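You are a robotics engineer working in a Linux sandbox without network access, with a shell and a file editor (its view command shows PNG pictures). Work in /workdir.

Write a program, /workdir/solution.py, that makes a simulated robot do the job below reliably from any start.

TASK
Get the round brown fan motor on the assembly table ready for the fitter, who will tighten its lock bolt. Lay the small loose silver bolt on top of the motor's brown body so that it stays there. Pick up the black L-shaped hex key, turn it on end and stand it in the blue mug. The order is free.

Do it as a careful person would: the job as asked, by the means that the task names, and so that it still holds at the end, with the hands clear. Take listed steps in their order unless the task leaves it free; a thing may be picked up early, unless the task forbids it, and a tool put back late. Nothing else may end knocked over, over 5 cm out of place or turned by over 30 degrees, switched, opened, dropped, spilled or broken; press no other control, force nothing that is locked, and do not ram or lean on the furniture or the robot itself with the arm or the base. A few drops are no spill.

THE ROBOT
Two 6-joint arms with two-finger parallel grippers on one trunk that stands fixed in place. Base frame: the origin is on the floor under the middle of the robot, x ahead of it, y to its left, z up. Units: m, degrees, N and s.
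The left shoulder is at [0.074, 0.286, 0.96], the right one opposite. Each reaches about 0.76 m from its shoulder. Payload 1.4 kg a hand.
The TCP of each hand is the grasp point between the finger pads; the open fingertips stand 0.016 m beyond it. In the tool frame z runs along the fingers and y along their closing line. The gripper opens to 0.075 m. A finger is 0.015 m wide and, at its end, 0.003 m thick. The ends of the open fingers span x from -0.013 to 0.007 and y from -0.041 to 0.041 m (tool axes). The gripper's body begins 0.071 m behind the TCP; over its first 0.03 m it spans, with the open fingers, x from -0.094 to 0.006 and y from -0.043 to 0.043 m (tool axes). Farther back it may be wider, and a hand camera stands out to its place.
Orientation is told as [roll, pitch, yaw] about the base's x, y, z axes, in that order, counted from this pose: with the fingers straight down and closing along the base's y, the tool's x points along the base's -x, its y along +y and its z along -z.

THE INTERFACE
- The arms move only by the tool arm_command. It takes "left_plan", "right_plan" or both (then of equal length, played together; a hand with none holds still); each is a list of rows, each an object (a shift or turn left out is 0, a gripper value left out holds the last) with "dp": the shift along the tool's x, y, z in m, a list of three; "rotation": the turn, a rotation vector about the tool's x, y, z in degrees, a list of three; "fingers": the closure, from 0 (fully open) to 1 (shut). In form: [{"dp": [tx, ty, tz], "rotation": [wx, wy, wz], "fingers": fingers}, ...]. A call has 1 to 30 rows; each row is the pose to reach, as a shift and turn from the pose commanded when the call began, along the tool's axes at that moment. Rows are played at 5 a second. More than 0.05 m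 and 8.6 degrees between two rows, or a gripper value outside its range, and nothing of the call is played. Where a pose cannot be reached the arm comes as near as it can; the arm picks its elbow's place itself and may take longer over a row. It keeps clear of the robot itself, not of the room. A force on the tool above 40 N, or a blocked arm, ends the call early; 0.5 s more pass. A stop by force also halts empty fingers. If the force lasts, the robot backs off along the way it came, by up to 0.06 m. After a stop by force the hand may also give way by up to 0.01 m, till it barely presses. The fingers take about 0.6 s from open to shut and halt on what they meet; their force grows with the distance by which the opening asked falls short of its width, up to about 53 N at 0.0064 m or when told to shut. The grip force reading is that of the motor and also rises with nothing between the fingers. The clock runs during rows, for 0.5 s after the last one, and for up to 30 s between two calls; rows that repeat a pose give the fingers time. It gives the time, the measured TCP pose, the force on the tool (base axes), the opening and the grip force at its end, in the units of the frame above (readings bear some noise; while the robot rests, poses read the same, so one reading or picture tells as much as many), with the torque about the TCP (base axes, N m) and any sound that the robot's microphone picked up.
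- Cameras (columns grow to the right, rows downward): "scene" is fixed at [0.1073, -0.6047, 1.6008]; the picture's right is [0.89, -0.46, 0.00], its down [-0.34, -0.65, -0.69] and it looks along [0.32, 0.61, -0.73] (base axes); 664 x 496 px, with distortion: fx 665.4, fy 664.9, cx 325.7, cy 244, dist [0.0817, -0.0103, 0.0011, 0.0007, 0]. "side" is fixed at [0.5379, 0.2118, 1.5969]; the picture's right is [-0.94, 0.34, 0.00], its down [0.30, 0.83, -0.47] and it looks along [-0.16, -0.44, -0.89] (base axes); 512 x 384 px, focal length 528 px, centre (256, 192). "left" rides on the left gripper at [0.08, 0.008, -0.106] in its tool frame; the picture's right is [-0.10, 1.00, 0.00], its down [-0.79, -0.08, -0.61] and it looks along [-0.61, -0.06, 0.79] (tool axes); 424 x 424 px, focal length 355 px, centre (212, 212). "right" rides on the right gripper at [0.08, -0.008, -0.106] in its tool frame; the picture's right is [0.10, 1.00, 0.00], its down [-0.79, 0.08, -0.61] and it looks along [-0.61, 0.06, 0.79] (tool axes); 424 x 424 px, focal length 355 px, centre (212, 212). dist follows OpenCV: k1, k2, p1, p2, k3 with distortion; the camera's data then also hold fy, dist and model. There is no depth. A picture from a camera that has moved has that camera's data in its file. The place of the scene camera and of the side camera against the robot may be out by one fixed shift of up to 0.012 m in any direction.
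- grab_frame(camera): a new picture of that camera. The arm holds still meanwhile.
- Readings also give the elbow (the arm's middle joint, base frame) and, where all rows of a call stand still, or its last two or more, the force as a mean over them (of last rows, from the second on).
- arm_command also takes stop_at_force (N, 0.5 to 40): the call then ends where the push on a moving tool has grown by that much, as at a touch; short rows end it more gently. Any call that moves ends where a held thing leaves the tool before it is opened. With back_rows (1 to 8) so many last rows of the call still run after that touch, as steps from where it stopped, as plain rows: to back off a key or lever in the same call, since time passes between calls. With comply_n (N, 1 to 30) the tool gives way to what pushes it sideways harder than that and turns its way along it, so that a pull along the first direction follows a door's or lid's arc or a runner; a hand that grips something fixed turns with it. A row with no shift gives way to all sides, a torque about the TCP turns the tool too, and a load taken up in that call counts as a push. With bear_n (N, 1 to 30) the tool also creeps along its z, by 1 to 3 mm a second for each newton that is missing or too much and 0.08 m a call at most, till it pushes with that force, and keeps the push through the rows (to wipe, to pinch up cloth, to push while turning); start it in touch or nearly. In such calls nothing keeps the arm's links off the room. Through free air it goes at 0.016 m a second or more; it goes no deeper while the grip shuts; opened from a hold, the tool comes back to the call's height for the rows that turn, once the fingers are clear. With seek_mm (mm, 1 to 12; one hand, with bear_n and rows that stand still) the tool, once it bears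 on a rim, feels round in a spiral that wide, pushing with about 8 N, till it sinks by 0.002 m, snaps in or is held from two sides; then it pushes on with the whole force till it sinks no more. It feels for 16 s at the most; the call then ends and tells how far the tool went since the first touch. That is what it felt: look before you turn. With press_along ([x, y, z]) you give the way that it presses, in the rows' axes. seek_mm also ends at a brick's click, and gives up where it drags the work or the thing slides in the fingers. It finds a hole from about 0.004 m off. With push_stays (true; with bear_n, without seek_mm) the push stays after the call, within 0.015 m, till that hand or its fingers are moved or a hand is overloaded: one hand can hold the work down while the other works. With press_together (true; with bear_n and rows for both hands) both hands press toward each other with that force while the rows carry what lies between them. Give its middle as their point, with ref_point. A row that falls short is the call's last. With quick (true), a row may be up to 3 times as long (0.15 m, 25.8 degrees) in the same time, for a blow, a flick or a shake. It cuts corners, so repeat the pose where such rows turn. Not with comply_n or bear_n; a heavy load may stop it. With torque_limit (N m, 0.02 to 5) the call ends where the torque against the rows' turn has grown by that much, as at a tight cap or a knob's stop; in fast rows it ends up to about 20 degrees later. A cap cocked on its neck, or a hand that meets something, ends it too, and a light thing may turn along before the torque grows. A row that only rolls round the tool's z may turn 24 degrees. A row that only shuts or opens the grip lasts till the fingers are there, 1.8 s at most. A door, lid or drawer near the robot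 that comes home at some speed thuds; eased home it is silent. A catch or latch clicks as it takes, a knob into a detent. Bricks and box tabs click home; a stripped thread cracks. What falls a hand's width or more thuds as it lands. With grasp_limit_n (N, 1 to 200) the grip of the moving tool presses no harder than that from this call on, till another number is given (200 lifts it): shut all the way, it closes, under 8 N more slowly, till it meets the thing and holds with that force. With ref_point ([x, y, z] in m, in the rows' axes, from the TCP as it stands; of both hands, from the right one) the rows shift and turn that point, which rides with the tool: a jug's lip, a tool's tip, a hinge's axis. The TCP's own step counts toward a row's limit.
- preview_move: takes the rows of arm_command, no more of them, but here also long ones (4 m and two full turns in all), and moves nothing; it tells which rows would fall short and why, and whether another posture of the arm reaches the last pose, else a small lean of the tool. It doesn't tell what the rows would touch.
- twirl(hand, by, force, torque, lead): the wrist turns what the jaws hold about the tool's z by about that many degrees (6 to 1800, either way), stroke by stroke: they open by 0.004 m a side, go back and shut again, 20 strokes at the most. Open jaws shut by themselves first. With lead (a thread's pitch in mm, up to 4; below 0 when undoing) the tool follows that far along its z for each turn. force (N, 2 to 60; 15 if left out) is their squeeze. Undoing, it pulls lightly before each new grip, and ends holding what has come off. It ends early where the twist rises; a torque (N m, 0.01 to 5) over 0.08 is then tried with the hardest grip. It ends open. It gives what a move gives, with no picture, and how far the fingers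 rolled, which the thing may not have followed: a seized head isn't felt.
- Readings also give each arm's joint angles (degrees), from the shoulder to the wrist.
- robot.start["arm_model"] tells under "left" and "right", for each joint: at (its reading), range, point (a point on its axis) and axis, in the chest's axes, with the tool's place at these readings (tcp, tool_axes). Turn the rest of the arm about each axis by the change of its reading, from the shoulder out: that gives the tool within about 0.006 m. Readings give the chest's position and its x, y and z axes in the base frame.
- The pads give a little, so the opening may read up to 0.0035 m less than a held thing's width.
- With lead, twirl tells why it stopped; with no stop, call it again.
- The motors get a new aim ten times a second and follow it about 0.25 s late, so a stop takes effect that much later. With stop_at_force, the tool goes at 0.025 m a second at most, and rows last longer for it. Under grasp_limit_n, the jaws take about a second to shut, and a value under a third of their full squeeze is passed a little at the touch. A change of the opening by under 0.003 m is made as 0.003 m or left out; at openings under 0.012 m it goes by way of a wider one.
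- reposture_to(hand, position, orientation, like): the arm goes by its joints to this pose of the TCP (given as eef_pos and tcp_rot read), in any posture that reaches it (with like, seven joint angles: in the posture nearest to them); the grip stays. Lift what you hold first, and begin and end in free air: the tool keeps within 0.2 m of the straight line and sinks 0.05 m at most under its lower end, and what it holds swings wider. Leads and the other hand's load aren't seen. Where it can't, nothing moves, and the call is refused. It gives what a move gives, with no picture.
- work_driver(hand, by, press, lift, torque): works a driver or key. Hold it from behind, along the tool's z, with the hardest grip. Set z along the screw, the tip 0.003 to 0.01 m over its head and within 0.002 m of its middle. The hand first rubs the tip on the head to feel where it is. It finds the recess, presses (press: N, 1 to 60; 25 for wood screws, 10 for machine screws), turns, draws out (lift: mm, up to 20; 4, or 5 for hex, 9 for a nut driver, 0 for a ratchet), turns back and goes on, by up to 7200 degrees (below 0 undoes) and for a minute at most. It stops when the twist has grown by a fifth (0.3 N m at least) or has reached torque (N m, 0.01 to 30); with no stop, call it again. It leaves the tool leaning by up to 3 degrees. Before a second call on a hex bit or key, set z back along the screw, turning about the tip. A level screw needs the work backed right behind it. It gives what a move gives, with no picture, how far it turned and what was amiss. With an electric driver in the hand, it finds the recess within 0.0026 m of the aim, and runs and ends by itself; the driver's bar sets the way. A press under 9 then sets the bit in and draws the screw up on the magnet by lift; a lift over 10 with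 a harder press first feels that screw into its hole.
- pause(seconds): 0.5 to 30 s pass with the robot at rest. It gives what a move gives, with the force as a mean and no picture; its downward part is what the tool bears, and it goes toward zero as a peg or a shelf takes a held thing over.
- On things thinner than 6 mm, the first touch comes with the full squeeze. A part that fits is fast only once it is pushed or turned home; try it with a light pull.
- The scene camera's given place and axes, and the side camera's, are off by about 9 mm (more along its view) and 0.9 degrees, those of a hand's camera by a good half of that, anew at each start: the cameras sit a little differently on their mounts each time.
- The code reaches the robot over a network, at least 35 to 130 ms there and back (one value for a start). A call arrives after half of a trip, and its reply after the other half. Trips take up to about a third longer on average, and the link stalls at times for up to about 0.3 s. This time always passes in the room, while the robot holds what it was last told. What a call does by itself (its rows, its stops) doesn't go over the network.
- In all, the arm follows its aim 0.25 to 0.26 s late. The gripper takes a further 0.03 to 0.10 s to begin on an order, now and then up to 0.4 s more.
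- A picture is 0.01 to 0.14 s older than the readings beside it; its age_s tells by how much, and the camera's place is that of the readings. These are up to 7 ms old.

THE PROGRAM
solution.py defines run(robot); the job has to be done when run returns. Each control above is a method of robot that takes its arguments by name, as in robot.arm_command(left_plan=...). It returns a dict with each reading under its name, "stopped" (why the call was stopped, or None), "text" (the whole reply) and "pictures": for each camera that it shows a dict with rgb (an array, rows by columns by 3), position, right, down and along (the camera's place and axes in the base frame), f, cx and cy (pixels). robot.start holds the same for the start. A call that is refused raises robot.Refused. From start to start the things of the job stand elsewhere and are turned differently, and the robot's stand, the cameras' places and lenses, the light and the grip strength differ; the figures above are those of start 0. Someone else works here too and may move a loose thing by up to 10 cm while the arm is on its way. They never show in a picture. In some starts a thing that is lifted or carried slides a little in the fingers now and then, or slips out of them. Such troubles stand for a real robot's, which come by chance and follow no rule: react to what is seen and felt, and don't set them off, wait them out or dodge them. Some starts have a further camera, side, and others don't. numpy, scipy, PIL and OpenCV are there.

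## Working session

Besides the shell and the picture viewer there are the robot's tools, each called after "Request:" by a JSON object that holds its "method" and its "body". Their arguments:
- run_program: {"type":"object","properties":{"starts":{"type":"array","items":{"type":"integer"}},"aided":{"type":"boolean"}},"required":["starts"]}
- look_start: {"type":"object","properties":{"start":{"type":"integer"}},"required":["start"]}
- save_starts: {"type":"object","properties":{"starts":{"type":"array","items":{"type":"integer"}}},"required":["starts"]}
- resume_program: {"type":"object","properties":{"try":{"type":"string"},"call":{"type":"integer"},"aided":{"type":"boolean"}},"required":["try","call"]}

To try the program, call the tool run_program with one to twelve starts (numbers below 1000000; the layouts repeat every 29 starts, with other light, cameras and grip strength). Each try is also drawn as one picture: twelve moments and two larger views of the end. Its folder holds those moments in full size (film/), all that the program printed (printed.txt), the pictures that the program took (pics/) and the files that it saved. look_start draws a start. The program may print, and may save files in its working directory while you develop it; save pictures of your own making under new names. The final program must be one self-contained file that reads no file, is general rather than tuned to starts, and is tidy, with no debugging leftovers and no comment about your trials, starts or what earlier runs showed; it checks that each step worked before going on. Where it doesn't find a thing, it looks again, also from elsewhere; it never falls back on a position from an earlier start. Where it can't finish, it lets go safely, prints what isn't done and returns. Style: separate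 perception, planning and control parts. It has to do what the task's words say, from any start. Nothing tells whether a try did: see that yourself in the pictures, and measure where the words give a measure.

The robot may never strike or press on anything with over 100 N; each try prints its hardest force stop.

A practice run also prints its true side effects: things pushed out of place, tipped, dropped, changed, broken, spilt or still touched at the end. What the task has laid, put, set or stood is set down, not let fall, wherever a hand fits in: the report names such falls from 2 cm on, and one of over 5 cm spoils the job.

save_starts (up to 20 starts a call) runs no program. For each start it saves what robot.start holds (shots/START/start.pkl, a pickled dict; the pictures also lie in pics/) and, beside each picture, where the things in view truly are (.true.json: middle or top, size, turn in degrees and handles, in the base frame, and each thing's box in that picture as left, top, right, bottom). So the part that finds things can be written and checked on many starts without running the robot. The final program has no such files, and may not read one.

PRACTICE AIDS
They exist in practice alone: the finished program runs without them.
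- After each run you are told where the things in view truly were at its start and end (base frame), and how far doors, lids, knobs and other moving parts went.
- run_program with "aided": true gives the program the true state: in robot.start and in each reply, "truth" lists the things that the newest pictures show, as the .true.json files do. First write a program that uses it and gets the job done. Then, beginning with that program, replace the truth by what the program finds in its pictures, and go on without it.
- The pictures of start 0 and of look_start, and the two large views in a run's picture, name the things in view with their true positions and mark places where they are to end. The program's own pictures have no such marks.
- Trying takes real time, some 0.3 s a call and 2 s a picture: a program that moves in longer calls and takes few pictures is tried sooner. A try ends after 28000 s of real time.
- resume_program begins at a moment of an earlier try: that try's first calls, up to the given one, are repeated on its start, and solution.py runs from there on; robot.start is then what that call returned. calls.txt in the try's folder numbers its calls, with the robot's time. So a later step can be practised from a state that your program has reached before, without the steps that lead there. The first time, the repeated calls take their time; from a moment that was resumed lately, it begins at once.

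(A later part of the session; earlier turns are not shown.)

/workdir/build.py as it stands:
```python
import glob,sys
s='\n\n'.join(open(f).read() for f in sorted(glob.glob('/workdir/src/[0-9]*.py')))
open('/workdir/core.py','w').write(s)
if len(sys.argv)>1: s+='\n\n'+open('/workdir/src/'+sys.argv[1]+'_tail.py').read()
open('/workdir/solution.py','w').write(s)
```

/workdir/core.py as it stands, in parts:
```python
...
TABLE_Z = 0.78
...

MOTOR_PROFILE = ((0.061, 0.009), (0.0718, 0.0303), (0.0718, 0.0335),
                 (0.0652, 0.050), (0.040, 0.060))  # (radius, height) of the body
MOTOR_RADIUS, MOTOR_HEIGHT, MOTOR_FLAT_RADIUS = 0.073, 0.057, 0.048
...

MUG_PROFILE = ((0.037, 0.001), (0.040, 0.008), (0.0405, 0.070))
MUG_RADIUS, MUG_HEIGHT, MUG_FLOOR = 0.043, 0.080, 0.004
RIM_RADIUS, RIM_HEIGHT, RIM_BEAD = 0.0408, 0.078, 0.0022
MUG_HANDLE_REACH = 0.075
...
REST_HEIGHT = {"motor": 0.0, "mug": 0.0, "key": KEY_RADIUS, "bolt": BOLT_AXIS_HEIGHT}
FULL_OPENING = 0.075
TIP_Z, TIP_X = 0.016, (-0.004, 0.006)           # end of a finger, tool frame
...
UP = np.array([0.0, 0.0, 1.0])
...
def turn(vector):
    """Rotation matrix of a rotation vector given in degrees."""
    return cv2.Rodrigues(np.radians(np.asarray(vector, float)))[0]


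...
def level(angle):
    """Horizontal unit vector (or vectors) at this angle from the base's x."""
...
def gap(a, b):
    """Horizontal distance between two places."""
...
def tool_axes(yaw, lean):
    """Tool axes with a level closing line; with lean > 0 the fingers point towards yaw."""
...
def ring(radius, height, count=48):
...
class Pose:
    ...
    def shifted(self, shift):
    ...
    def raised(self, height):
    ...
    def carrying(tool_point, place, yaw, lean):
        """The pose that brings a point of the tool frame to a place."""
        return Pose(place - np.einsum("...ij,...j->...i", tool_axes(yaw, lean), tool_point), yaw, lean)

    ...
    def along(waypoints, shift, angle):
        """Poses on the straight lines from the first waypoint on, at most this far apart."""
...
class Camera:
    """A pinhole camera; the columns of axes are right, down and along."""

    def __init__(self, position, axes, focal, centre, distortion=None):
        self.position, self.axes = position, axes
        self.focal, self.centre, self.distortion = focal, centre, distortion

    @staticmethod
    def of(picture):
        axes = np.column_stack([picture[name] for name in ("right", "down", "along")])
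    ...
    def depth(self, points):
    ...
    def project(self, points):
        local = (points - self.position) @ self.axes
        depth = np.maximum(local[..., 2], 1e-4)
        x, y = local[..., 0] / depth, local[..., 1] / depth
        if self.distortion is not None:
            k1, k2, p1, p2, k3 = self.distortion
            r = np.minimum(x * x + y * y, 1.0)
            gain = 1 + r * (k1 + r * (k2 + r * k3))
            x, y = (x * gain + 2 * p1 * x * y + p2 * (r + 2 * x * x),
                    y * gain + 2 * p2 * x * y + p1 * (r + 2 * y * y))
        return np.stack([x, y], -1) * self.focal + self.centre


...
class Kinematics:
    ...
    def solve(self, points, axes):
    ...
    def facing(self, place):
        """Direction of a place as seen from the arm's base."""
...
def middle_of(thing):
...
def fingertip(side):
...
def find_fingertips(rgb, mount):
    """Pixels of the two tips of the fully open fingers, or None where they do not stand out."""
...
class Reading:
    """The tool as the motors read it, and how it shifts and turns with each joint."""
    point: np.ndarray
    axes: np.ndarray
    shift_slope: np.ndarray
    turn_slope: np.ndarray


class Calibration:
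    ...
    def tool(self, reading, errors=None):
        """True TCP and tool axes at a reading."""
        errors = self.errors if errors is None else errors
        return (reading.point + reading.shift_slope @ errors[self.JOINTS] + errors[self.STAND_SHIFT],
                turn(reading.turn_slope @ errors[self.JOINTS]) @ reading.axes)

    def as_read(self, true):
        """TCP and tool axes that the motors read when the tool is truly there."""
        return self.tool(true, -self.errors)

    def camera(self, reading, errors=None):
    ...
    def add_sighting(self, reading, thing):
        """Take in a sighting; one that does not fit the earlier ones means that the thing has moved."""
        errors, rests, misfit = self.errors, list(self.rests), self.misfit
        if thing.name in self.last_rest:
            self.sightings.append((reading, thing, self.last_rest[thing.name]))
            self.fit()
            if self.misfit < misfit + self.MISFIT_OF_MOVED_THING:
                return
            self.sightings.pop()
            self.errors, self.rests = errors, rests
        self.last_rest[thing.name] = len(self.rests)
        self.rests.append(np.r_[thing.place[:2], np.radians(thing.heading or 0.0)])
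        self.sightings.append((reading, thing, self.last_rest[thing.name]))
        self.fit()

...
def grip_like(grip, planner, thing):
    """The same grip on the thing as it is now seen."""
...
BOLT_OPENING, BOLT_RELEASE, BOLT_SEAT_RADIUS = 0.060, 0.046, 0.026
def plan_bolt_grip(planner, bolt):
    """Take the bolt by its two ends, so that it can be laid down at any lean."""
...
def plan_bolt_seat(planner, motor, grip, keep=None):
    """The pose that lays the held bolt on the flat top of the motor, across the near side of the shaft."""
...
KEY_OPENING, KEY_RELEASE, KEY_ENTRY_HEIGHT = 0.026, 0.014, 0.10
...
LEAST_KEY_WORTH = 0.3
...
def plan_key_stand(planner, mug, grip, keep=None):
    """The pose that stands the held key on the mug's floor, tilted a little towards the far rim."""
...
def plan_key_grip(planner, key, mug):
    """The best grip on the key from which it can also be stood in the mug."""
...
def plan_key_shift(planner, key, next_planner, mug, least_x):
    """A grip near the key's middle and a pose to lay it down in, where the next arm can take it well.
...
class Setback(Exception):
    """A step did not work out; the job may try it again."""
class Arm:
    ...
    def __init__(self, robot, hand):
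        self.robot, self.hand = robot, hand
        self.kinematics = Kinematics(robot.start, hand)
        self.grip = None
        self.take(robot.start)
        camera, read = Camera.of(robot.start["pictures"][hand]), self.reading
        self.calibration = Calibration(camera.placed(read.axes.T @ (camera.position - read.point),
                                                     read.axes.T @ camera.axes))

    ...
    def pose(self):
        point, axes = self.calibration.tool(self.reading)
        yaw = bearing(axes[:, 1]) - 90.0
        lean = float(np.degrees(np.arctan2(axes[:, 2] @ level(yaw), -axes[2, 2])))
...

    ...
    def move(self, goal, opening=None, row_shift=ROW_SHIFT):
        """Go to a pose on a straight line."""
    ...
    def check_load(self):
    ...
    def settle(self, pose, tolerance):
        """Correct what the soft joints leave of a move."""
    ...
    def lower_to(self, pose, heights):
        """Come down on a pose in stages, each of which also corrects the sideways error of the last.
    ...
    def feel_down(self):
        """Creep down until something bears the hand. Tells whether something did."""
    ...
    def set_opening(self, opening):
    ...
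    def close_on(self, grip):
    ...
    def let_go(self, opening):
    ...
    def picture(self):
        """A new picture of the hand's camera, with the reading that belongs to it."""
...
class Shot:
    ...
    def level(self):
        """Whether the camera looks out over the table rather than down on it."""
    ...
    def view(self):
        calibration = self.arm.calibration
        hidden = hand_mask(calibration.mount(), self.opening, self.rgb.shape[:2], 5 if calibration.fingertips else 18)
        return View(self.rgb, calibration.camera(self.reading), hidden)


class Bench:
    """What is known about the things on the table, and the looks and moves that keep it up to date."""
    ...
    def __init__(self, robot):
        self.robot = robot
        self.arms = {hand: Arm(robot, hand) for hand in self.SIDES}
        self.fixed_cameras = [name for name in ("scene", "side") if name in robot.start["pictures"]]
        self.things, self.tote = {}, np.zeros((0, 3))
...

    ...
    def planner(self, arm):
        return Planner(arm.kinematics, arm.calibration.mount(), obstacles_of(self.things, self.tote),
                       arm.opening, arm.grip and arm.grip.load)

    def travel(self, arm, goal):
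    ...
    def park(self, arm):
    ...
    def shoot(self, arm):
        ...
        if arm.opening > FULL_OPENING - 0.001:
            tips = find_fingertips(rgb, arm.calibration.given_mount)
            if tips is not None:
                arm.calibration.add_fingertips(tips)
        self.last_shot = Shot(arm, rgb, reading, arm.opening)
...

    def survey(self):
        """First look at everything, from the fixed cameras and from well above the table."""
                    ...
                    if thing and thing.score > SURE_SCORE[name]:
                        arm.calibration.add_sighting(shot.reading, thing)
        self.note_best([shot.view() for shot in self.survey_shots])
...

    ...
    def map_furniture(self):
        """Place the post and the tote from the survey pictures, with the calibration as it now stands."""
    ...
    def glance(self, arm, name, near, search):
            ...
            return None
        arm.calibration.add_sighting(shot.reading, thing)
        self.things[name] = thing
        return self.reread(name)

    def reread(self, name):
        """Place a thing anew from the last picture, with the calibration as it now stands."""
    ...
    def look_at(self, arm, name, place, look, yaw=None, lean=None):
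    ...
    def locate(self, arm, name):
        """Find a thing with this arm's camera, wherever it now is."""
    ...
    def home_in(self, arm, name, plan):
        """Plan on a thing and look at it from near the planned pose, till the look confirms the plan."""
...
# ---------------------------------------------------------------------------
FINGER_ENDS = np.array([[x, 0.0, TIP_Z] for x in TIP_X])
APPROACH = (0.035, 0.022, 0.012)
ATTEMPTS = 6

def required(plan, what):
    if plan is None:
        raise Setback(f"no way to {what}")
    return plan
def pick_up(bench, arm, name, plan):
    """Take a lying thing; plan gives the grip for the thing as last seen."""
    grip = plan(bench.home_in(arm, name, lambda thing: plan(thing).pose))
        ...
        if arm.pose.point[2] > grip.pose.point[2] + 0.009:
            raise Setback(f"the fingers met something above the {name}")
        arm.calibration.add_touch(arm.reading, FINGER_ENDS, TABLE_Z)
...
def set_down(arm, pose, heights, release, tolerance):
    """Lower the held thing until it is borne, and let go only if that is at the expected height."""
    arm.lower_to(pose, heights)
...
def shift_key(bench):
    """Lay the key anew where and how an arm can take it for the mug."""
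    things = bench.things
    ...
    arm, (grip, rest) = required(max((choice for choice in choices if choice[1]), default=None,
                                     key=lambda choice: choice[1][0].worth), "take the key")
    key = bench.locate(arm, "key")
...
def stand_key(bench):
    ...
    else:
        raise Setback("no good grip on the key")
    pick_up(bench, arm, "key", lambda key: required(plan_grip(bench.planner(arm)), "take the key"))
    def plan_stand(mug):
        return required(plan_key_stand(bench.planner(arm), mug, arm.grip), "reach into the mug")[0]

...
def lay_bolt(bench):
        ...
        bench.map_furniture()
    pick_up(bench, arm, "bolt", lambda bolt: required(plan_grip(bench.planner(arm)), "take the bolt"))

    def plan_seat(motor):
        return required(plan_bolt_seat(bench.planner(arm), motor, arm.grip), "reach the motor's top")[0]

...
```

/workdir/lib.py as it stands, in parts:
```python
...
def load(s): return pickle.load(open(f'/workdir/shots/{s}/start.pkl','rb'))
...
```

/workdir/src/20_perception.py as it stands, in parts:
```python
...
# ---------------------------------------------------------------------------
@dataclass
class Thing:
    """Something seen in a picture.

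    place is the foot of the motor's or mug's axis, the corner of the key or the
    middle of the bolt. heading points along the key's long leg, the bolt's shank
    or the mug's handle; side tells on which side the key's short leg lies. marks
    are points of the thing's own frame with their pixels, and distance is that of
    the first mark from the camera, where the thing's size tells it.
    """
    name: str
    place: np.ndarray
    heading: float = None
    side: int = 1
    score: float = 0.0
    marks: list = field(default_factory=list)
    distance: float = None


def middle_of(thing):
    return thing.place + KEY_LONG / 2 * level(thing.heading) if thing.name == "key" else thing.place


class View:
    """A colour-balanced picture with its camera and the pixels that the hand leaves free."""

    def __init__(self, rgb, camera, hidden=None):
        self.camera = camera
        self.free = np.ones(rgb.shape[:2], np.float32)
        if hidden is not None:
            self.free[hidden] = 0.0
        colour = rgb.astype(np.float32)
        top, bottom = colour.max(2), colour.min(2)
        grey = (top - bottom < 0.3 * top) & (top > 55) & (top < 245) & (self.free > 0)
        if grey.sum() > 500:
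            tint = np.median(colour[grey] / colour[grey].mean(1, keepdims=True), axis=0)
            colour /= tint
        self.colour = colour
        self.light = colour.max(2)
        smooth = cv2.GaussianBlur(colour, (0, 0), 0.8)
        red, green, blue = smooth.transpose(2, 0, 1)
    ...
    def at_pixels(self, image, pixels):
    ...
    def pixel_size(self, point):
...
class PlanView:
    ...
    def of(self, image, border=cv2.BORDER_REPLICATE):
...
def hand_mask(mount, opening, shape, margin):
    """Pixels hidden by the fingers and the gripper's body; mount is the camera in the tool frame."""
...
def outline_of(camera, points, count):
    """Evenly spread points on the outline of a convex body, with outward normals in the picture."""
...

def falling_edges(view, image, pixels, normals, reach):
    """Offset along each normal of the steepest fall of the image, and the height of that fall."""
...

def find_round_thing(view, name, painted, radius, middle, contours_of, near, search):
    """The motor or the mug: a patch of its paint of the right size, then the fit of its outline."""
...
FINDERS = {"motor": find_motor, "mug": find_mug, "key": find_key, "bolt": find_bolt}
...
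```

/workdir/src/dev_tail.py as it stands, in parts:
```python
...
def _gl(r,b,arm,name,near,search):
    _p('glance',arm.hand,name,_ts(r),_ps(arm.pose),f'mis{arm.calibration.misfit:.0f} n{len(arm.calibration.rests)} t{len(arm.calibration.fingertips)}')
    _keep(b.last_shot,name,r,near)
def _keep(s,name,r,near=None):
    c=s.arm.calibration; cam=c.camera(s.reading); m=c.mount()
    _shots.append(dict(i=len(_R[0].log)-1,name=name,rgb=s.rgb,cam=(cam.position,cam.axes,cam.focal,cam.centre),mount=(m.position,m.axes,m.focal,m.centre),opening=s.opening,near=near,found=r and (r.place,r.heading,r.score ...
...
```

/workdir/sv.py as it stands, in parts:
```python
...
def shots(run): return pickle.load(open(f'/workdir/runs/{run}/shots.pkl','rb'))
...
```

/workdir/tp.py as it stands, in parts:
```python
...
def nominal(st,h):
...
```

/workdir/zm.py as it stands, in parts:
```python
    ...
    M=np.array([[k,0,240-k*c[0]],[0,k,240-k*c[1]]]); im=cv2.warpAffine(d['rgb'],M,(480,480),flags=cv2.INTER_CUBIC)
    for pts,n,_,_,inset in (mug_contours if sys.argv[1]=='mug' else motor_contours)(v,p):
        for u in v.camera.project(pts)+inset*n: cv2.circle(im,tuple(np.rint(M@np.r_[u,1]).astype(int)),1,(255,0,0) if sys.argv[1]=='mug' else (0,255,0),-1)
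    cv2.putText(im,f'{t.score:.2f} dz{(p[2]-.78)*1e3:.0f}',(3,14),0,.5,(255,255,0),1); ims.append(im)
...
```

View /workdir/view/a.png

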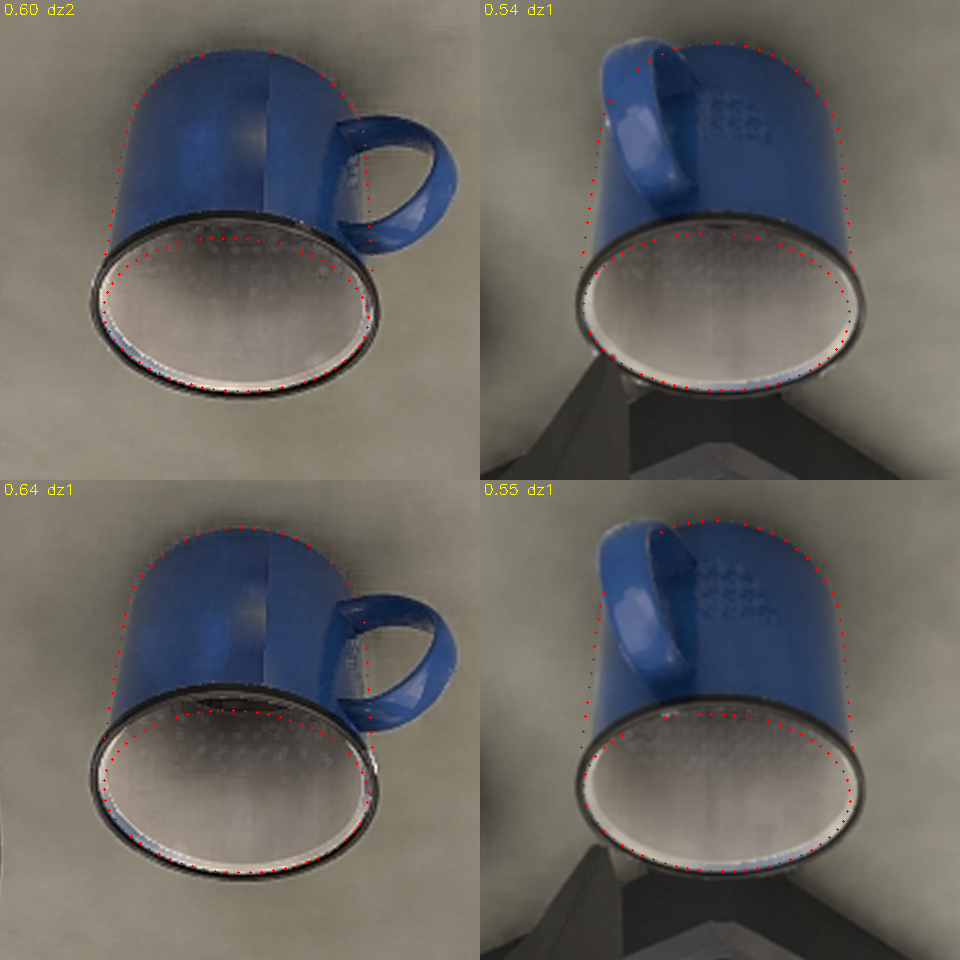

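```bash
cd /workdir && python3 - <<'E'
import re
p='src/20_perception.py'; s=open(p).read()
a=s.index('def falling_edges'); b=s.index('def find_round_thing')
s=s[:a]+'''@dataclass
class Contour:
    """Points of a thing where an image falls outwards (order 1) or has a dark line (order 2)."""
    points: np.ndarray
    normals: np.ndarray
    image: np.ndarray
    least: float
    order: int = 1

    def search(self, view, reach):
        """Offset of the best match along each normal, and whether it is a clear one."""
        offsets = np.arange(-reach - 2.5, reach + 2.51, 0.5)
        track = view.camera.project(self.points)[:, None] + self.normals[:, None] * offsets[None, :, None]
        free = ndimage.minimum_filter1d(view.at_pixels(view.free, track), 11, axis=1) > 0.99
        match = (ndimage.gaussian_filter1d(view.at_pixels(self.image, track), 2.0, axis=1, order=self.order)
                 * (-5.0) ** self.order * free)
        peak = 5 + np.argmax((match * (1 - 0.4 * (offsets / (reach + 2.5)) ** 2))[:, 5:-5], axis=1)
        before, at, after = (match[np.arange(len(match)), peak + k] for k in (-1, 0, 1))
        nudge = np.clip((before - after) / np.minimum(2 * (before - 2 * at + after), -1e-9), -0.5, 0.5)
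        return offsets[peak] + 0.5 * nudge, (at > self.least) & (before > 0) & (after > 0)


def motor_contours(view, place):
    body = np.concatenate([ring(radius, height) for radius, height in MOTOR_PROFILE]) + place
    excess = view.colour[..., 0] - view.colour[..., 1]
    inside = view.at(excess, place + ring(0.05, 0.055, 24))
    return [Contour(*outline_of(view.camera, body, 90), excess / max(np.percentile(inside, 70), 8.0), 0.2)]


def mug_contours(view, place):
    """The blue wall against the table, and the black bead of the rim."""
    body = np.concatenate([ring(radius, height) for radius, height in MUG_PROFILE]) + place
    points, normals = outline_of(view.camera, body, 70)
    low = points[:, 2] < place[2] + MUG_PROFILE[-1][1] - 0.004
    return [Contour(points[low], normals[low], (view.colour[..., 2] - view.colour[..., 0]) / 60.0, 0.12),
            Contour(*outline_of(view.camera, place + ring(RIM_RADIUS, RIM_HEIGHT), 60), np.log(view.light + 15), 0.3, 2)]


def fit_round_thing(view, contours_of, place, height_play):
    """Move a round thing till its contours match the picture. Gives the place and the share of them that do."""
    pixel = view.pixel_size(place + UP * 0.05)
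    share = 0.0
    for reach in (0.016, 0.010, 0.006, 0.003, 0.003):
        reach = max(reach / pixel, 2.5)
        found = [(contour.points, contour.normals, *contour.search(view, reach)) for contour in contours_of(view, place)]
        points, normals, offsets, strong = map(np.concatenate, zip(*found))
        if strong.sum() < 12:
            return place, 0.0
        pixels = view.camera.project(points)
        slope = np.column_stack([((view.camera.project(points + 1e-4 * axis) - pixels) * normals).sum(1) / 1e-4
                                 for axis in np.eye(3)])
        shift, tolerance = np.zeros(3), max(reach / 4, 0.7)
        prior = np.diag(1 / np.array([0.05, 0.05, height_play]) ** 2)
        for _ in range(6):
            weight = strong / (1 + ((offsets - slope @ shift) / tolerance) ** 2) / 4
            shift = np.linalg.solve(slope.T @ (slope * weight[:, None]) + prior,
                                    slope.T @ (weight * offsets) + prior @ UP * (TABLE_Z - place[2]))
        place = place + shift
        share = float(np.mean(strong & (np.abs(offsets - slope @ shift) < max(1.2, 0.0015 / pixel))))
    return place, share


'''+s[b:]
open(p,'w').write(s)
p='src/00_head.py'; s=open(p).read()
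s=s.replace("RIM_RADIUS, RIM_HEIGHT, RIM_BEAD = 0.0408, 0.078, 0.0022","RIM_RADIUS, RIM_HEIGHT = 0.0418, 0.0788").replace("MUG_PROFILE = ((0.037, 0.001), (0.040, 0.008), (0.0405, 0.070))","MUG_PROFILE = ((0.034, 0.001), (0.037, 0.008), (0.038, 0.070))")
open(p,'w').write(s)
E
python3 build.py dev
sed -i 's/for pts,n,_,_,inset in (/for C in (/; s/v.camera.project(pts)+inset\*n/v.camera.project(C.points)/' zm.py
cat > fitdim.py <<'E'
import sys,core,sv,lib,pickle,tp,os
from core import *
from scipy.optimize import minimize
name=sys.argv[1]; C=dict(mug=mug_contours,motor=motor_contours)[name]
V=[sv.view(d) for r in sys.argv[2:] for d in sv.shots(r) if d['name'] in(name,'survey','bolt_on_motor','key_in_mug')]
for s in sorted(int(x) for x in os.listdir('shots')):
    st=lib.load(s)
    for c in('left','right'):
        p=st['pictures'][c]; V.append(View(p['rgb'],Camera.of(p),hand_mask(tp.nominal(st,c),.075,(424,424),18)))
S=[(v,FINDERS[name](v)) for v in V]; S=[(v,t.place) for v,t in S if t and t.score>.6]
S=sorted(S,key=lambda a:a[0].pixel_size(a[1]))[:16]; print(len(S),[round(v.camera.depth(p),2) for v,p in S])
def setp(x):
    x=x*1e-3
    if name=='mug': core.MUG_PROFILE=((x[0],0.0005),(x[1],x[2]),(x[3],0.070)); core.RIM_RADIUS=0.0418; core.RIM_HEIGHT=x[4]
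    else: core.MOTOR_PROFILE=((x[0],x[1]),(.0718,x[2]),(.0718,x[3]),(x[4],x[5]),(x[6],.057))
def cost(x,show=False):
    setp(x); t=0
    for v,p in S:
        p,sh=fit_round_thing(v,C,p,.05)
        o,s=map(np.concatenate,zip(*[c.search(v,3.) for c in C(v,p)])); t+=np.where(s,np.minimum(o*o,2),2).mean()
        if show: print(round(sh,2),round((p[2]-.78)*1e3),end=' | ')
    return t/len(S)
x=np.array([34,37,8,38,78.8]) if name=='mug' else np.array([61,6,27.3,30.5,65.2,47,40.])
print(cost(x,True))
r=minimize(cost,x,method='Nelder-Mead',options=dict(maxfev=160,initial_simplex=np.r_[[x],x+np.eye(len(x))*2]))
print(r.x.round(1),cost(r.x,True))
E
(time python3 fitdim.py mug 008_start1) 2>&1 | tail -8 & (python3 fitdim.py motor 008_start1 > m.txt 2>&1); wait; cat m.txt; nproc
```

```text
16 [np.float64(0.27), np.float64(0.27), np.float64(0.27), np.float64(0.27), np.float64(0.31), np.float64(0.31), np.float64(0.31), np.float64(0.31), np.float64(0.4), np.float64(0.41), np.float64(0.43), np.float64(0.45), np.float64(0.45), np.float64(0.45), np.float64(0.45), np.float64(0.46)]
0.86 -1 | 0.83 -2 | 0.83 -2 | 0.85 -2 | 0.89 -1 | 0.91 -1 | 0.84 0 | 0.89 -1 | 0.96 8 | 0.63 6 | 0.69 5 | 0.7 22 | 0.76 5 | 0.94 12 | 0.7 -1 | 0.85 2 | 0.7423576730694346
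0.9 -5 | 0.88 -6 | 0.89 -6 | 0.89 -6 | 0.92 -6 | 0.81 -6 | 0.86 -5 | 0.79 -6 | 0.98 3 | 0.71 0 | 0.74 -1 | 0.66 17 | 0.81 1 | 0.97 6 | 0.75 -5 | 0.93 -2 | [29.8 38.2  8.4 39.2 81.6] 0.5570463749386262

real	0m41.720s
user	0m36.505s
sys	0m0.859s
16 [np.float64(0.23), np.float64(0.28), np.float64(0.31), np.float64(0.33), np.float64(0.36), np.float64(0.37), np.float64(0.39), np.float64(0.39), np.float64(0.39), np.float64(0.4), np.float64(0.4), np.float64(0.41), np.float64(0.41), np.float64(0.43), np.float64(0.44), np.float64(0.45)]
0.63 -2 | 0.73 -4 | 0.94 -1 | 0.94 -3 | 0.93 11 | 0.91 2 | 0.72 -7 | 0.72 -4 | 0.74 -12 | 0.76 2 | 0.77 2 | 0.72 9 | 0.73 -5 | 0.86 5 | 0.94 3 | 0.71 13 | 0.639833487953364
0.62 -2 | 0.73 -5 | 0.91 -1 | 0.93 -4 | 0.94 10 | 0.91 1 | 0.77 -8 | 0.74 -5 | 0.74 -12 | 0.77 1 | 0.77 1 | 0.76 7 | 0.72 -6 | 0.87 4 | 0.97 2 | 0.73 10 | [62.   5.6 26.2 31.2 65.2 47.2 41.2] 0.6194364505675213
2
```

```bash
cd /workdir && python3 - <<'E'
p='src/00_head.py'; s=open(p).read()
s=s.replace("RIM_RADIUS, RIM_HEIGHT = 0.0418, 0.0788","RIM_RADIUS, RIM_HEIGHT = 0.0412, 0.080").replace("MUG_PROFILE = ((0.034, 0.001), (0.037, 0.008), (0.038, 0.070))","MUG_PROFILE = ((0.030, 0.0005), (0.0376, 0.008), (0.0386, 0.070))")
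s=s.replace("""((0.061, 0.009), (0.0718, 0.0303), (0.0718, 0.0335),
                 (0.0652, 0.050), (0.040, 0.060))""","""((0.062, 0.0056), (0.0718, 0.0262), (0.0718, 0.0312),
                 (0.0652, 0.0472), (0.0412, 0.057))""")
open(p,'w').write(s)
p='src/10_geometry.py'; s=open(p).read()
s=s.replace('''    """Rotation matrix of a rotation vector given in degrees."""
    return cv2.Rodrigues(np.radians(np.asarray(vector, float)))[0]
''','''    """Rotation matrix of a rotation vector (or of many) given in degrees."""
    vector = np.radians(np.asarray(vector, float))
    half_turns = np.linalg.norm(vector, axis=-1)[..., None, None] / np.pi
    cross = np.cross(np.eye(3), vector[..., None, :])
    return np.eye(3) + np.sinc(half_turns) * cross + np.sinc(half_turns / 2) ** 2 / 2 * cross @ cross


def turned(matrix, vector):
    return np.einsum("...ij,...j->...i", matrix, vector)
''')
s=s.replace('''place - np.einsum("...ij,...j->...i", tool_axes(yaw, lean), tool_point)''','place - turned(tool_axes(yaw, lean), tool_point)')
s=s.replace('''        local = (points - self.position) @ self.axes
        depth =''','''        if self.axes.ndim == 2:
            local = (points - self.position) @ self.axes
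        else:
            local = turned(np.swapaxes(self.axes, -1, -2), points - self.position)
        depth =''')
s=s.replace('"""A pinhole camera; the columns of axes are right, down and along."""','"""A pinhole camera, or an array of them; the columns of axes are right, down and along."""')
open(p,'w').write(s)
E
cat > src/30_calibration.py <<'E'
# ---------------------------------------------------------------------------
# Calibration
# ---------------------------------------------------------------------------
@dataclass
class Reading:
    """The tool as the motors read it, and how it shifts and turns with each joint."""
    point: np.ndarray
    axes: np.ndarray
    shift_slope: np.ndarray
    turn_slope: np.ndarray


class ArmModel:
    """Turns one arm's readings into true poses, given the errors of its joints and of its camera's mount.

    Each method takes the errors found so far, or an array of other sets of errors.
    """
    JOINTS, MOUNT_TURN, MOUNT_SHIFT, STAND_SHIFT = slice(0, 6), slice(6, 9), slice(9, 12), slice(12, 15)
    SPREAD = np.repeat([1.8, 0.6, 0.005, 0.002], [6, 3, 3, 3])

    def __init__(self, mount):
        self.given_mount = mount
        self.errors = np.zeros(len(self.SPREAD))
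        self.fingertips, self.touches = [], []

    def mount(self, errors=None):
        errors = self.errors if errors is None else errors
        return self.given_mount.placed(self.given_mount.position + errors[..., self.MOUNT_SHIFT],
                                       turn(errors[..., self.MOUNT_TURN]) @ self.given_mount.axes)

    def tool(self, reading, errors=None):
        """True TCP and tool axes at a reading."""
        errors = self.errors if errors is None else errors
        joints = errors[..., self.JOINTS]
        return (reading.point + turned(reading.shift_slope, joints) + errors[..., self.STAND_SHIFT],
                turn(turned(reading.turn_slope, joints)) @ reading.axes)

    def as_read(self, true):
        """TCP and tool axes that the motors read when the tool is truly there."""
        return self.tool(true, -self.errors)

    def camera(self, reading, errors=None):
        point, axes = self.tool(reading, errors)
        mount = self.mount(errors)
        return mount.placed(point + turned(axes, mount.position), axes @ mount.axes)

    def residuals(self, errors):
        yield errors / self.SPREAD
        if self.fingertips:
            for side, pixel in zip((-1, 1), np.median(self.fingertips, axis=0)):
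                yield (self.mount(errors).project(fingertip(side)) - pixel) / 0.7
        for reading in self.touches:
            point, axes = self.tool(reading, errors)
            yield (point[:, 2:] + (axes[:, 2] @ FINGER_ENDS.T).min(1, keepdims=True) - TABLE_Z) / 0.0012


class Calibration:
    """Fits the errors of both arms to all that is known so far.

    That is where the fingertips show in the pictures, where the fingers have
    touched the table, and that a resting thing is in one place from all viewpoints.
    """
    MISFIT_OF_MOVED_THING = 16.0

    def __init__(self, models):
        self.models = list(models)
        self.sightings, self.rests, self.last_rest = [], np.zeros((0, 3)), {}
        self.misfit = 0.0

    def add_fingertips(self, model, pixels):
        model.fingertips.append(pixels)
        self.fit()

    def add_touch(self, model, reading):
        model.touches.append(reading)
        self.fit()

    def add_sighting(self, model, reading, thing):
        """Take in a sighting; one that does not fit the earlier ones means that the thing has moved."""
        values, misfit = self.values, self.misfit
        if thing.name in self.last_rest:
            self.sightings.append((model, reading, thing, self.last_rest[thing.name]))
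            self.fit()
            if self.misfit < misfit + self.MISFIT_OF_MOVED_THING:
                return
            self.sightings.pop()
            self.values = values
        self.last_rest[thing.name] = len(self.rests)
        self.rests = np.r_[self.rests, [np.r_[thing.place[:2], thing.heading or 0.0]]]
        self.sightings.append((model, reading, thing, self.last_rest[thing.name]))
        self.fit()

    def forget(self, name):
        self.last_rest.pop(name, None)

    def placed(self, thing):
        """The thing at the place that fits all its sightings."""
        if thing.name not in self.last_rest:
            return thing
        return replace(thing, place=np.r_[self.rests[self.last_rest[thing.name], :2], thing.place[2]])

    @property
    def values(self):
        return np.concatenate([*(model.errors for model in self.models), self.rests.ravel()])

    @values.setter
    def values(self, values):
        errors, self.rests = self.split(values)
        for model in self.models:
            model.errors = errors[model]

    def split(self, values):
        *errors, rests = np.split(values, len(ArmModel.SPREAD) * (1 + np.arange(len(self.models))), axis=-1)
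        return dict(zip(self.models, errors)), rests.reshape(*values.shape[:-1], -1, 3)

    def residuals(self, values):
        """A row of residuals for each row of values."""
        errors, rests = self.split(values)
        parts = [((rests - self.rests) / [1.0, 1.0, 100.0]).reshape(len(values), -1)]
        for model in self.models:
            parts += model.residuals(errors[model])
        for model, reading, thing, rest in self.sightings:
            camera = model.camera(reading, errors[model])
            place = rests[:, rest] * [1, 1, 0] + UP * (TABLE_Z + REST_HEIGHT[thing.name])
            marks = [place + turned(turn(rests[:, rest] * UP), own) for own, _ in thing.marks]
            parts += [(camera.project(mark) - pixel) / 2.0 for mark, (_, pixel) in zip(marks, thing.marks)]
            if thing.distance:
                parts.append((np.linalg.norm(marks[0] - camera.position, axis=1, keepdims=True) / thing.distance - 1) / 0.015)
        return np.concatenate(parts, axis=1)

    def fit(self):
        scale = np.r_[np.tile(ArmModel.SPREAD, len(self.models)), np.tile([0.01, 0.01, 5.0], len(self.rests))]

        def slopes(values):
            rows = self.residuals(np.r_[[values], values + np.diag(1e-4 * scale)])
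            return (rows[1:] - rows[0]).T / (1e-4 * scale)

        result = least_squares(lambda values: self.residuals(values[None])[0], self.values, slopes,
                               x_scale=scale, loss="huber", f_scale=2.5, ftol=1e-4, max_nfev=25)
        self.values, self.misfit = result.x, 2 * result.cost
E
python3 - <<'E'
p='/workdir/src/00_head.py'; s=open(p).read()
s+="FINGER_ENDS = np.array([[x, 0.0, TIP_Z] for x in TIP_X])\n"
open(p,'w').write(s)
p='/workdir/src/50_control.py'; s=open(p).read()
s=s.replace('''        self.calibration = Calibration(camera.placed(read.axes.T @ (camera.position - read.point),
                                                     read.axes.T @ camera.axes))''','''        self.model = ArmModel(camera.placed(read.axes.T @ (camera.position - read.point), read.axes.T @ camera.axes))''')
s=s.replace('self.calibration.','self.model.')
open(p,'w').write(s)
p='/workdir/src/55_tracking.py'; s=open(p).read()
s=s.replace('''        calibration = self.arm.calibration
        hidden = hand_mask(calibration.mount(), self.opening, self.rgb.shape[:2], 5 if calibration.fingertips else 18)
        return View(self.rgb, calibration.camera(self.reading), hidden)''','''        model = self.arm.model
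        hidden = hand_mask(model.mount(), self.opening, self.rgb.shape[:2], 5 if model.fingertips else 18)
        return View(self.rgb, model.camera(self.reading), hidden)''')
s=s.replace('''        self.fixed_cameras =''','''        self.calibration = Calibration(arm.model for arm in self.arms.values())
        self.fixed_cameras =''')
s=s.replace('arm.calibration.mount()','arm.model.mount()').replace('arm.calibration.given_mount','arm.model.given_mount')
s=s.replace('arm.calibration.add_fingertips(tips)','self.calibration.add_fingertips(arm.model, tips)')
s=s.replace('arm.calibration.add_sighting(shot.reading, thing)','self.calibration.add_sighting(arm.model, shot.reading, thing)')
s=s.replace('''        self.things[name] = thing
        return self.reread(name)''','''        self.things = {other.name: self.calibration.placed(other) for other in (*self.things.values(), thing)}
        return self.reread(name)''')
open(p,'w').write(s)
p='/workdir/src/dev_tail.py'; s=open(p).read()
s=s.replace("f'mis{arm.calibration.misfit:.0f} n{len(arm.calibration.rests)} t{len(arm.calibration.fingertips)}'","f'mis{b.calibration.misfit:.0f} n{len(b.calibration.rests)} t{len(arm.model.fingertips)}'").replace("c=s.arm.calibration","c=s.arm.model")
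open(p,'w').write(s)
E
cat > src/60_job.py <<'E'
# ---------------------------------------------------------------------------
# The job
# ---------------------------------------------------------------------------
APPROACH = (0.035, 0.022, 0.012)
ATTEMPTS = 6


def required(plan, what):
    if plan is None:
        raise Setback(f"no way to {what}")
    return plan


def pick_up(bench, arm, name, plan):
    """Take a lying thing; plan gives the grip for the thing as last seen."""
    grip = plan(bench.home_in(arm, name, lambda thing: plan(thing).pose))
    for _ in range(3):
        arm.set_opening(grip.opening)
        bench.travel(arm, grip.pose.raised(APPROACH[0]))
        arm.lower_to(grip.pose, APPROACH[1:])
        if not arm.feel_down():
            arm.settle(grip.pose.raised(-0.002), 0.002)
            break
        if arm.pose.point[2] > grip.pose.point[2] + 0.009:
            raise Setback(f"the fingers met something above the {name}")
        bench.calibration.add_touch(arm.model, arm.reading)
        grip = grip_like(grip, bench.planner(arm), bench.reread(name))
        miss = np.abs((arm.pose.point - grip.pose.point) @ turn(UP * grip.pose.yaw))
        if miss[0] < 0.004 and miss[1] < 0.007:
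            break
        arm.move(grip.pose.raised(APPROACH[0] + 0.01))
    slip = (grip.pose.point - arm.pose.point) @ grip.pose.axes * [1, 0, 1]
    arm.close_on(replace(grip, load=grip.load + np.r_[slip, 0.0]))
    bench.calibration.forget(name)
    arm.move(arm.pose.raised(0.06), row_shift=0.015)


def set_down(arm, pose, heights, release, tolerance):
    """Lower the held thing until it is borne, and let go only if that is at the expected height."""
    arm.lower_to(pose, heights)
    borne = arm.feel_down()
    arm.check_load()
    if not borne or not -tolerance[0] < arm.pose.point[2] - pose.point[2] < tolerance[1]:
        arm.move(pose.raised(heights[0] + 0.015))
        raise Setback(f"the {arm.grip.thing.name} did not come to rest at the height expected")
    arm.let_go(release)


def withdraw(arm, shift):
    arm.move(arm.pose.shifted(shift), row_shift=0.01)
    arm.let_go(FULL_OPENING)


def nearest_arm(bench, name):
    if name not in bench.things:
        return bench.arms["left" if name in ("key", "mug") else "right"]
    return min(bench.arms.values(), key=lambda arm: gap(arm.kinematics.base, bench.things[name].place))


def choose_arm(bench, holder, name, plan, least_worth):
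    """An arm whose plan is worth enough once it has seen both things for itself, or None."""
    def worth(arm):
        grip = plan(bench.planner(arm))
        return -np.inf if grip is None else grip.worth

    for wanted in (holder, name):
        if wanted not in bench.things:
            bench.locate(nearest_arm(bench, wanted), wanted)
    if max(map(worth, bench.arms.values())) < least_worth:
        bench.locate(nearest_arm(bench, name), name)
    for arm in sorted(bench.arms.values(), key=worth, reverse=True):
        if worth(arm) >= least_worth:
            bench.locate(arm, holder)
            bench.locate(arm, name)
            bench.map_furniture()
            if worth(arm) >= least_worth - 0.1:
                return arm
    return None


# --- the key ---------------------------------------------------------------
def shift_key(bench):
    """Lay the key anew where and how an arm can take it for the mug."""
    things = bench.things
    least_x = min(middle_of(things[name])[0] for name in ("key", "bolt", "motor", "mug") if name in things) + 0.02
    choices = [(arm, plan_key_shift(bench.planner(arm), things["key"], bench.planner(next_arm), things["mug"], least_x))
               for arm in bench.arms.values() for next_arm in bench.arms.values()]
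    arm, (grip, rest) = required(max((choice for choice in choices if choice[1]), default=None,
                                     key=lambda choice: choice[1][0].worth), "take the key")
    key = bench.locate(arm, "key")
    if gap(key.place, grip.thing.place) > 0.04:
        return
    pick_up(bench, arm, "key", lambda key: grip_like(grip, bench.planner(arm), key))
    bench.travel(arm, rest.raised(APPROACH[0]))
    set_down(arm, rest, APPROACH[1:], KEY_OPENING, (0.012, 0.015))
    withdraw(arm, 0.06 * UP)
    things["key"] = replace(things["key"], place=rest.point + rest.axes @ grip.load[0, :3],
                            heading=rest.yaw + 180.0 * grip.reverse)


def fetch_key(bench):
    def plan(planner):
        return plan_key_grip(planner, bench.things["key"], bench.things["mug"])

    for _ in range(3):
        arm = choose_arm(bench, "mug", "key", plan, LEAST_KEY_WORTH)
        if arm:
            pick_up(bench, arm, "key", lambda key: required(plan(bench.planner(arm)), "take the key"))
            return arm
        shift_key(bench)
    raise Setback("no good grip on the key")


def stand_key(bench, arm):
    def plan(mug):
        return required(plan_key_stand(bench.planner(arm), mug, arm.grip), "reach into the mug")[0]

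    pose = plan(bench.home_in(arm, "mug", plan))
    bench.travel(arm, pose.raised(KEY_ENTRY_HEIGHT + 0.01))
    set_down(arm, pose, (KEY_ENTRY_HEIGHT, 0.086, 0.055, 0.028, 0.014), KEY_RELEASE, (0.012, 0.02))
    withdraw(arm, 0.015 * UP - 0.05 * pose.axes[:, 2])


# --- the bolt --------------------------------------------------------------
def fetch_bolt(bench):
    def plan(planner):
        grip = plan_bolt_grip(planner, bench.things["bolt"])
        seat = grip and plan_bolt_seat(planner, bench.things["motor"], grip)
        return seat and replace(grip, worth=grip.worth + seat[1])

    arm = required(choose_arm(bench, "motor", "bolt", plan, -1.0), "take the bolt to the motor")
    pick_up(bench, arm, "bolt", lambda bolt: required(plan(bench.planner(arm)), "take the bolt"))
    return arm


def lay_bolt(bench, arm):
    def plan(motor):
        return required(plan_bolt_seat(bench.planner(arm), motor, arm.grip), "reach the motor's top")[0]

    pose = plan(bench.home_in(arm, "motor", plan))
    clear = 0.05 * UP - 0.015 * level(pose.yaw)
    bench.travel(arm, pose.shifted(clear))
    set_down(arm, pose, APPROACH, BOLT_RELEASE, (0.009, 0.012))
    withdraw(arm, clear)


# --- the whole -------------------------------------------------------------
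@dataclass
class Chore:
    wording: str
    holder: str
    fetch: callable
    deliver: callable
    evidence: callable


CHORES = (Chore("stand the hex key in the mug", "mug", fetch_key, stand_key, key_in_mug),
          Chore("lay the bolt on the motor", "motor", fetch_bolt, lay_bolt, bolt_on_motor))


def is_done(bench, arm, chore):
    """Look at the motor or the mug, from other sides if need be, and judge the result."""
    holder = bench.things.get(chore.holder) or bench.locate(arm, chore.holder)
    for swing in (0.0, 40.0, -40.0):
        holder = (bench.look_at(arm, holder.name, holder.place, bench.CHECK_LOOK, arm.kinematics.facing(holder.place) + swing)
                  or bench.locate(arm, holder.name))
        if chore.evidence(bench.last_shot.view(), holder) > 0.65:
            return True
    return False


def recover(bench):
    """After a setback: lift the hands that are down, and open those that hold nothing."""
    for arm in bench.arms.values():
        if arm.grip is not None and arm.opening < arm.grip.least_width:
            arm.grip = None
        if arm.grip is None and arm.opening < FULL_OPENING - 0.005:
            arm.let_go(max(arm.opening, KEY_OPENING))
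            withdraw(arm, 0.05 * UP)


def carry_out(bench, chore):
    arm = None
    for _ in range(ATTEMPTS):
        try:
            recover(bench)
            if arm is None or arm.grip is None:
                arm = chore.fetch(bench)
            chore.deliver(bench, arm)
            if is_done(bench, arm, chore):
                return True
        except Setback as setback:
            print(f"Trying again: {setback}")
    return False


def run(robot):
    bench = Bench(robot)
    bench.survey()
    for chore in CHORES:
        if not carry_out(bench, chore):
            print(f"Not done: {chore.wording}")
    for arm in bench.arms.values():
        bench.park(arm)
E
sed -i 's/^ATTEMPTS = 6/ATTEMPTS = 2/' src/60_job.py; python3 build.py dev; python3 -c "
from core import *
import cv2
v=np.array([10,-20,33.]); print(np.abs(turn(v)-cv2.Rodrigues(np.radians(v))[0]).max(), turn(np.zeros((2,3))).shape)
import lib,tp
st=lib.load(1); m=[ArmModel(tp.nominal(st,h)) for h in('left','right')]; c=Calibration(m)
c.add_fingertips(m[0],find_fingertips(st['pictures']['left']['rgb'],m[0].given_mount)); print(c.values.round(4),c.misfit)
"
```

```text
1.1102230246251565e-16 (2, 3, 3)
[ 0.      0.      0.      0.      0.      0.      0.1317 -0.0945 -0.0145
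 -0.0047 -0.003   0.0028  0.      0.      0.      0.      0.      0.
  0.      0.      0.      0.      0.      0.      0.      0.      0.
  0.      0.      0.    ] 1.655289728849208
```

Request:
{"method": "run_program", "body": {"starts": [1,2,4,5], "aided": true}}

```text
start 1: the program ran to its end; ended at 106 s after 78 calls; force stops 0; side effects: none; picture: runs/009_start1/film.png
truly, at the start (base frame, m): mounting bolt middle [0.343, -0.21, 0.784], turned -118.0 degrees; fan motor middle [0.515, -0.2, 0.837], turned 46.0 degrees; hex key middle [0.379, 0.044, 0.782], turned -85.0 degrees; mug top [0.568, -0.011, 0.784], turned 159.0 degrees; enamel mug middle [0.554, -0.006, 0.82], turned 159.0 degrees
truly, at the end (base frame, m): mounting bolt middle [0.494, -0.207, 0.839], turned -77.0 degrees; fan motor middle [0.515, -0.2, 0.837], turned 46.0 degrees; hex key middle [0.573, -0.013, 0.821], turned -141.0 degrees; mug top [0.567, -0.01, 0.784], turned 161.0 degrees; bale of parts middle [0.466, 0.567, 0.871], turned -93.0 degrees; parts tote middle [0.437, -0.82, 0.85], turned -91.0 degrees

start 2: the program ran to its end; ended at 170 s after 116 calls; force stops 0; side effects: none; picture: runs/009_start2/film.png
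truly, at the start (base frame, m): mounting bolt middle [0.385, -0.265, 0.784], turned 4.0 degrees; fan motor middle [0.39, 0.019, 0.837], turned -13.0 degrees; hex key middle [0.377, 0.283, 0.782], turned -22.0 degrees; mug top [0.555, 0.151, 0.784], turned 75.0 degrees; enamel mug middle [0.559, 0.165, 0.82], turned 75.0 degrees
truly, at the end (base frame, m): mounting bolt middle [0.37, 0.004, 0.839], turned 134.0 degrees; fan motor middle [0.39, 0.019, 0.837], turned -13.0 degrees; hex key middle [0.568, 0.149, 0.828], turned 175.0 degrees; mug top [0.555, 0.151, 0.784], turned 75.0 degrees; bale of parts middle [0.516, 0.617, 0.871], turned -93.0 degrees; parts tote middle [0.487, -0.696, 0.85], turned -91.0 degrees
Trying again: the left hand closed to 0.0000 m

start 4: the program ran to its end; ended at 111 s after 72 calls; force stops 0; side effects: none; picture: runs/009_start4/film.png
truly, at the start (base frame, m): mounting bolt middle [0.421, -0.377, 0.784], turned 117.0 degrees; fan motor middle [0.617, -0.257, 0.837], turned 173.0 degrees; hex key middle [0.407, -0.04, 0.782], turned -38.0 degrees; mug top [0.565, 0.12, 0.784], turned 144.0 degrees; enamel mug middle [0.553, 0.129, 0.82], turned 144.0 degrees
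truly, at the end (base frame, m): mounting bolt middle [0.596, -0.258, 0.839], turned 95.0 degrees; fan motor middle [0.617, -0.257, 0.837], turned 173.0 degrees; hex key middle [0.576, 0.129, 0.826], turned -135.0 degrees; mug top [0.563, 0.12, 0.784], turned 147.0 degrees; bale of parts middle [0.516, 0.567, 0.871], turned -93.0 degrees

start 5: the program ran to its end; ended at 145 s after 95 calls; force stops 0; side effects: none; picture: runs/009_start5/film.png
truly, at the start (base frame, m): mounting bolt middle [0.423, -0.317, 0.784], turned 128.0 degrees; fan motor middle [0.571, -0.126, 0.837], turned -74.0 degrees; hex key middle [0.421, -0.016, 0.782], turned -90.0 degrees; mug top [0.645, 0.13, 0.784], turned -95.0 degrees; parts tote middle [0.537, -0.731, 0.85], turned -91.0 degrees; enamel mug middle [0.644, 0.115, 0.82], turned -95.0 degrees
truly, at the end (base frame, m): mounting bolt middle [0.547, -0.132, 0.839], turned 110.0 degrees; fan motor middle [0.571, -0.126, 0.837], turned -74.0 degrees; hex key middle [0.659, 0.124, 0.827], turned 169.0 degrees; mug top [0.645, 0.13, 0.784], turned -95.0 degrees; bale of parts middle [0.566, 0.617, 0.871], turned -93.0 degrees; parts tote middle [0.537, -0.731, 0.85], turned -91.0 degrees
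Trying again: the right hand closed to 0.0000 m
```

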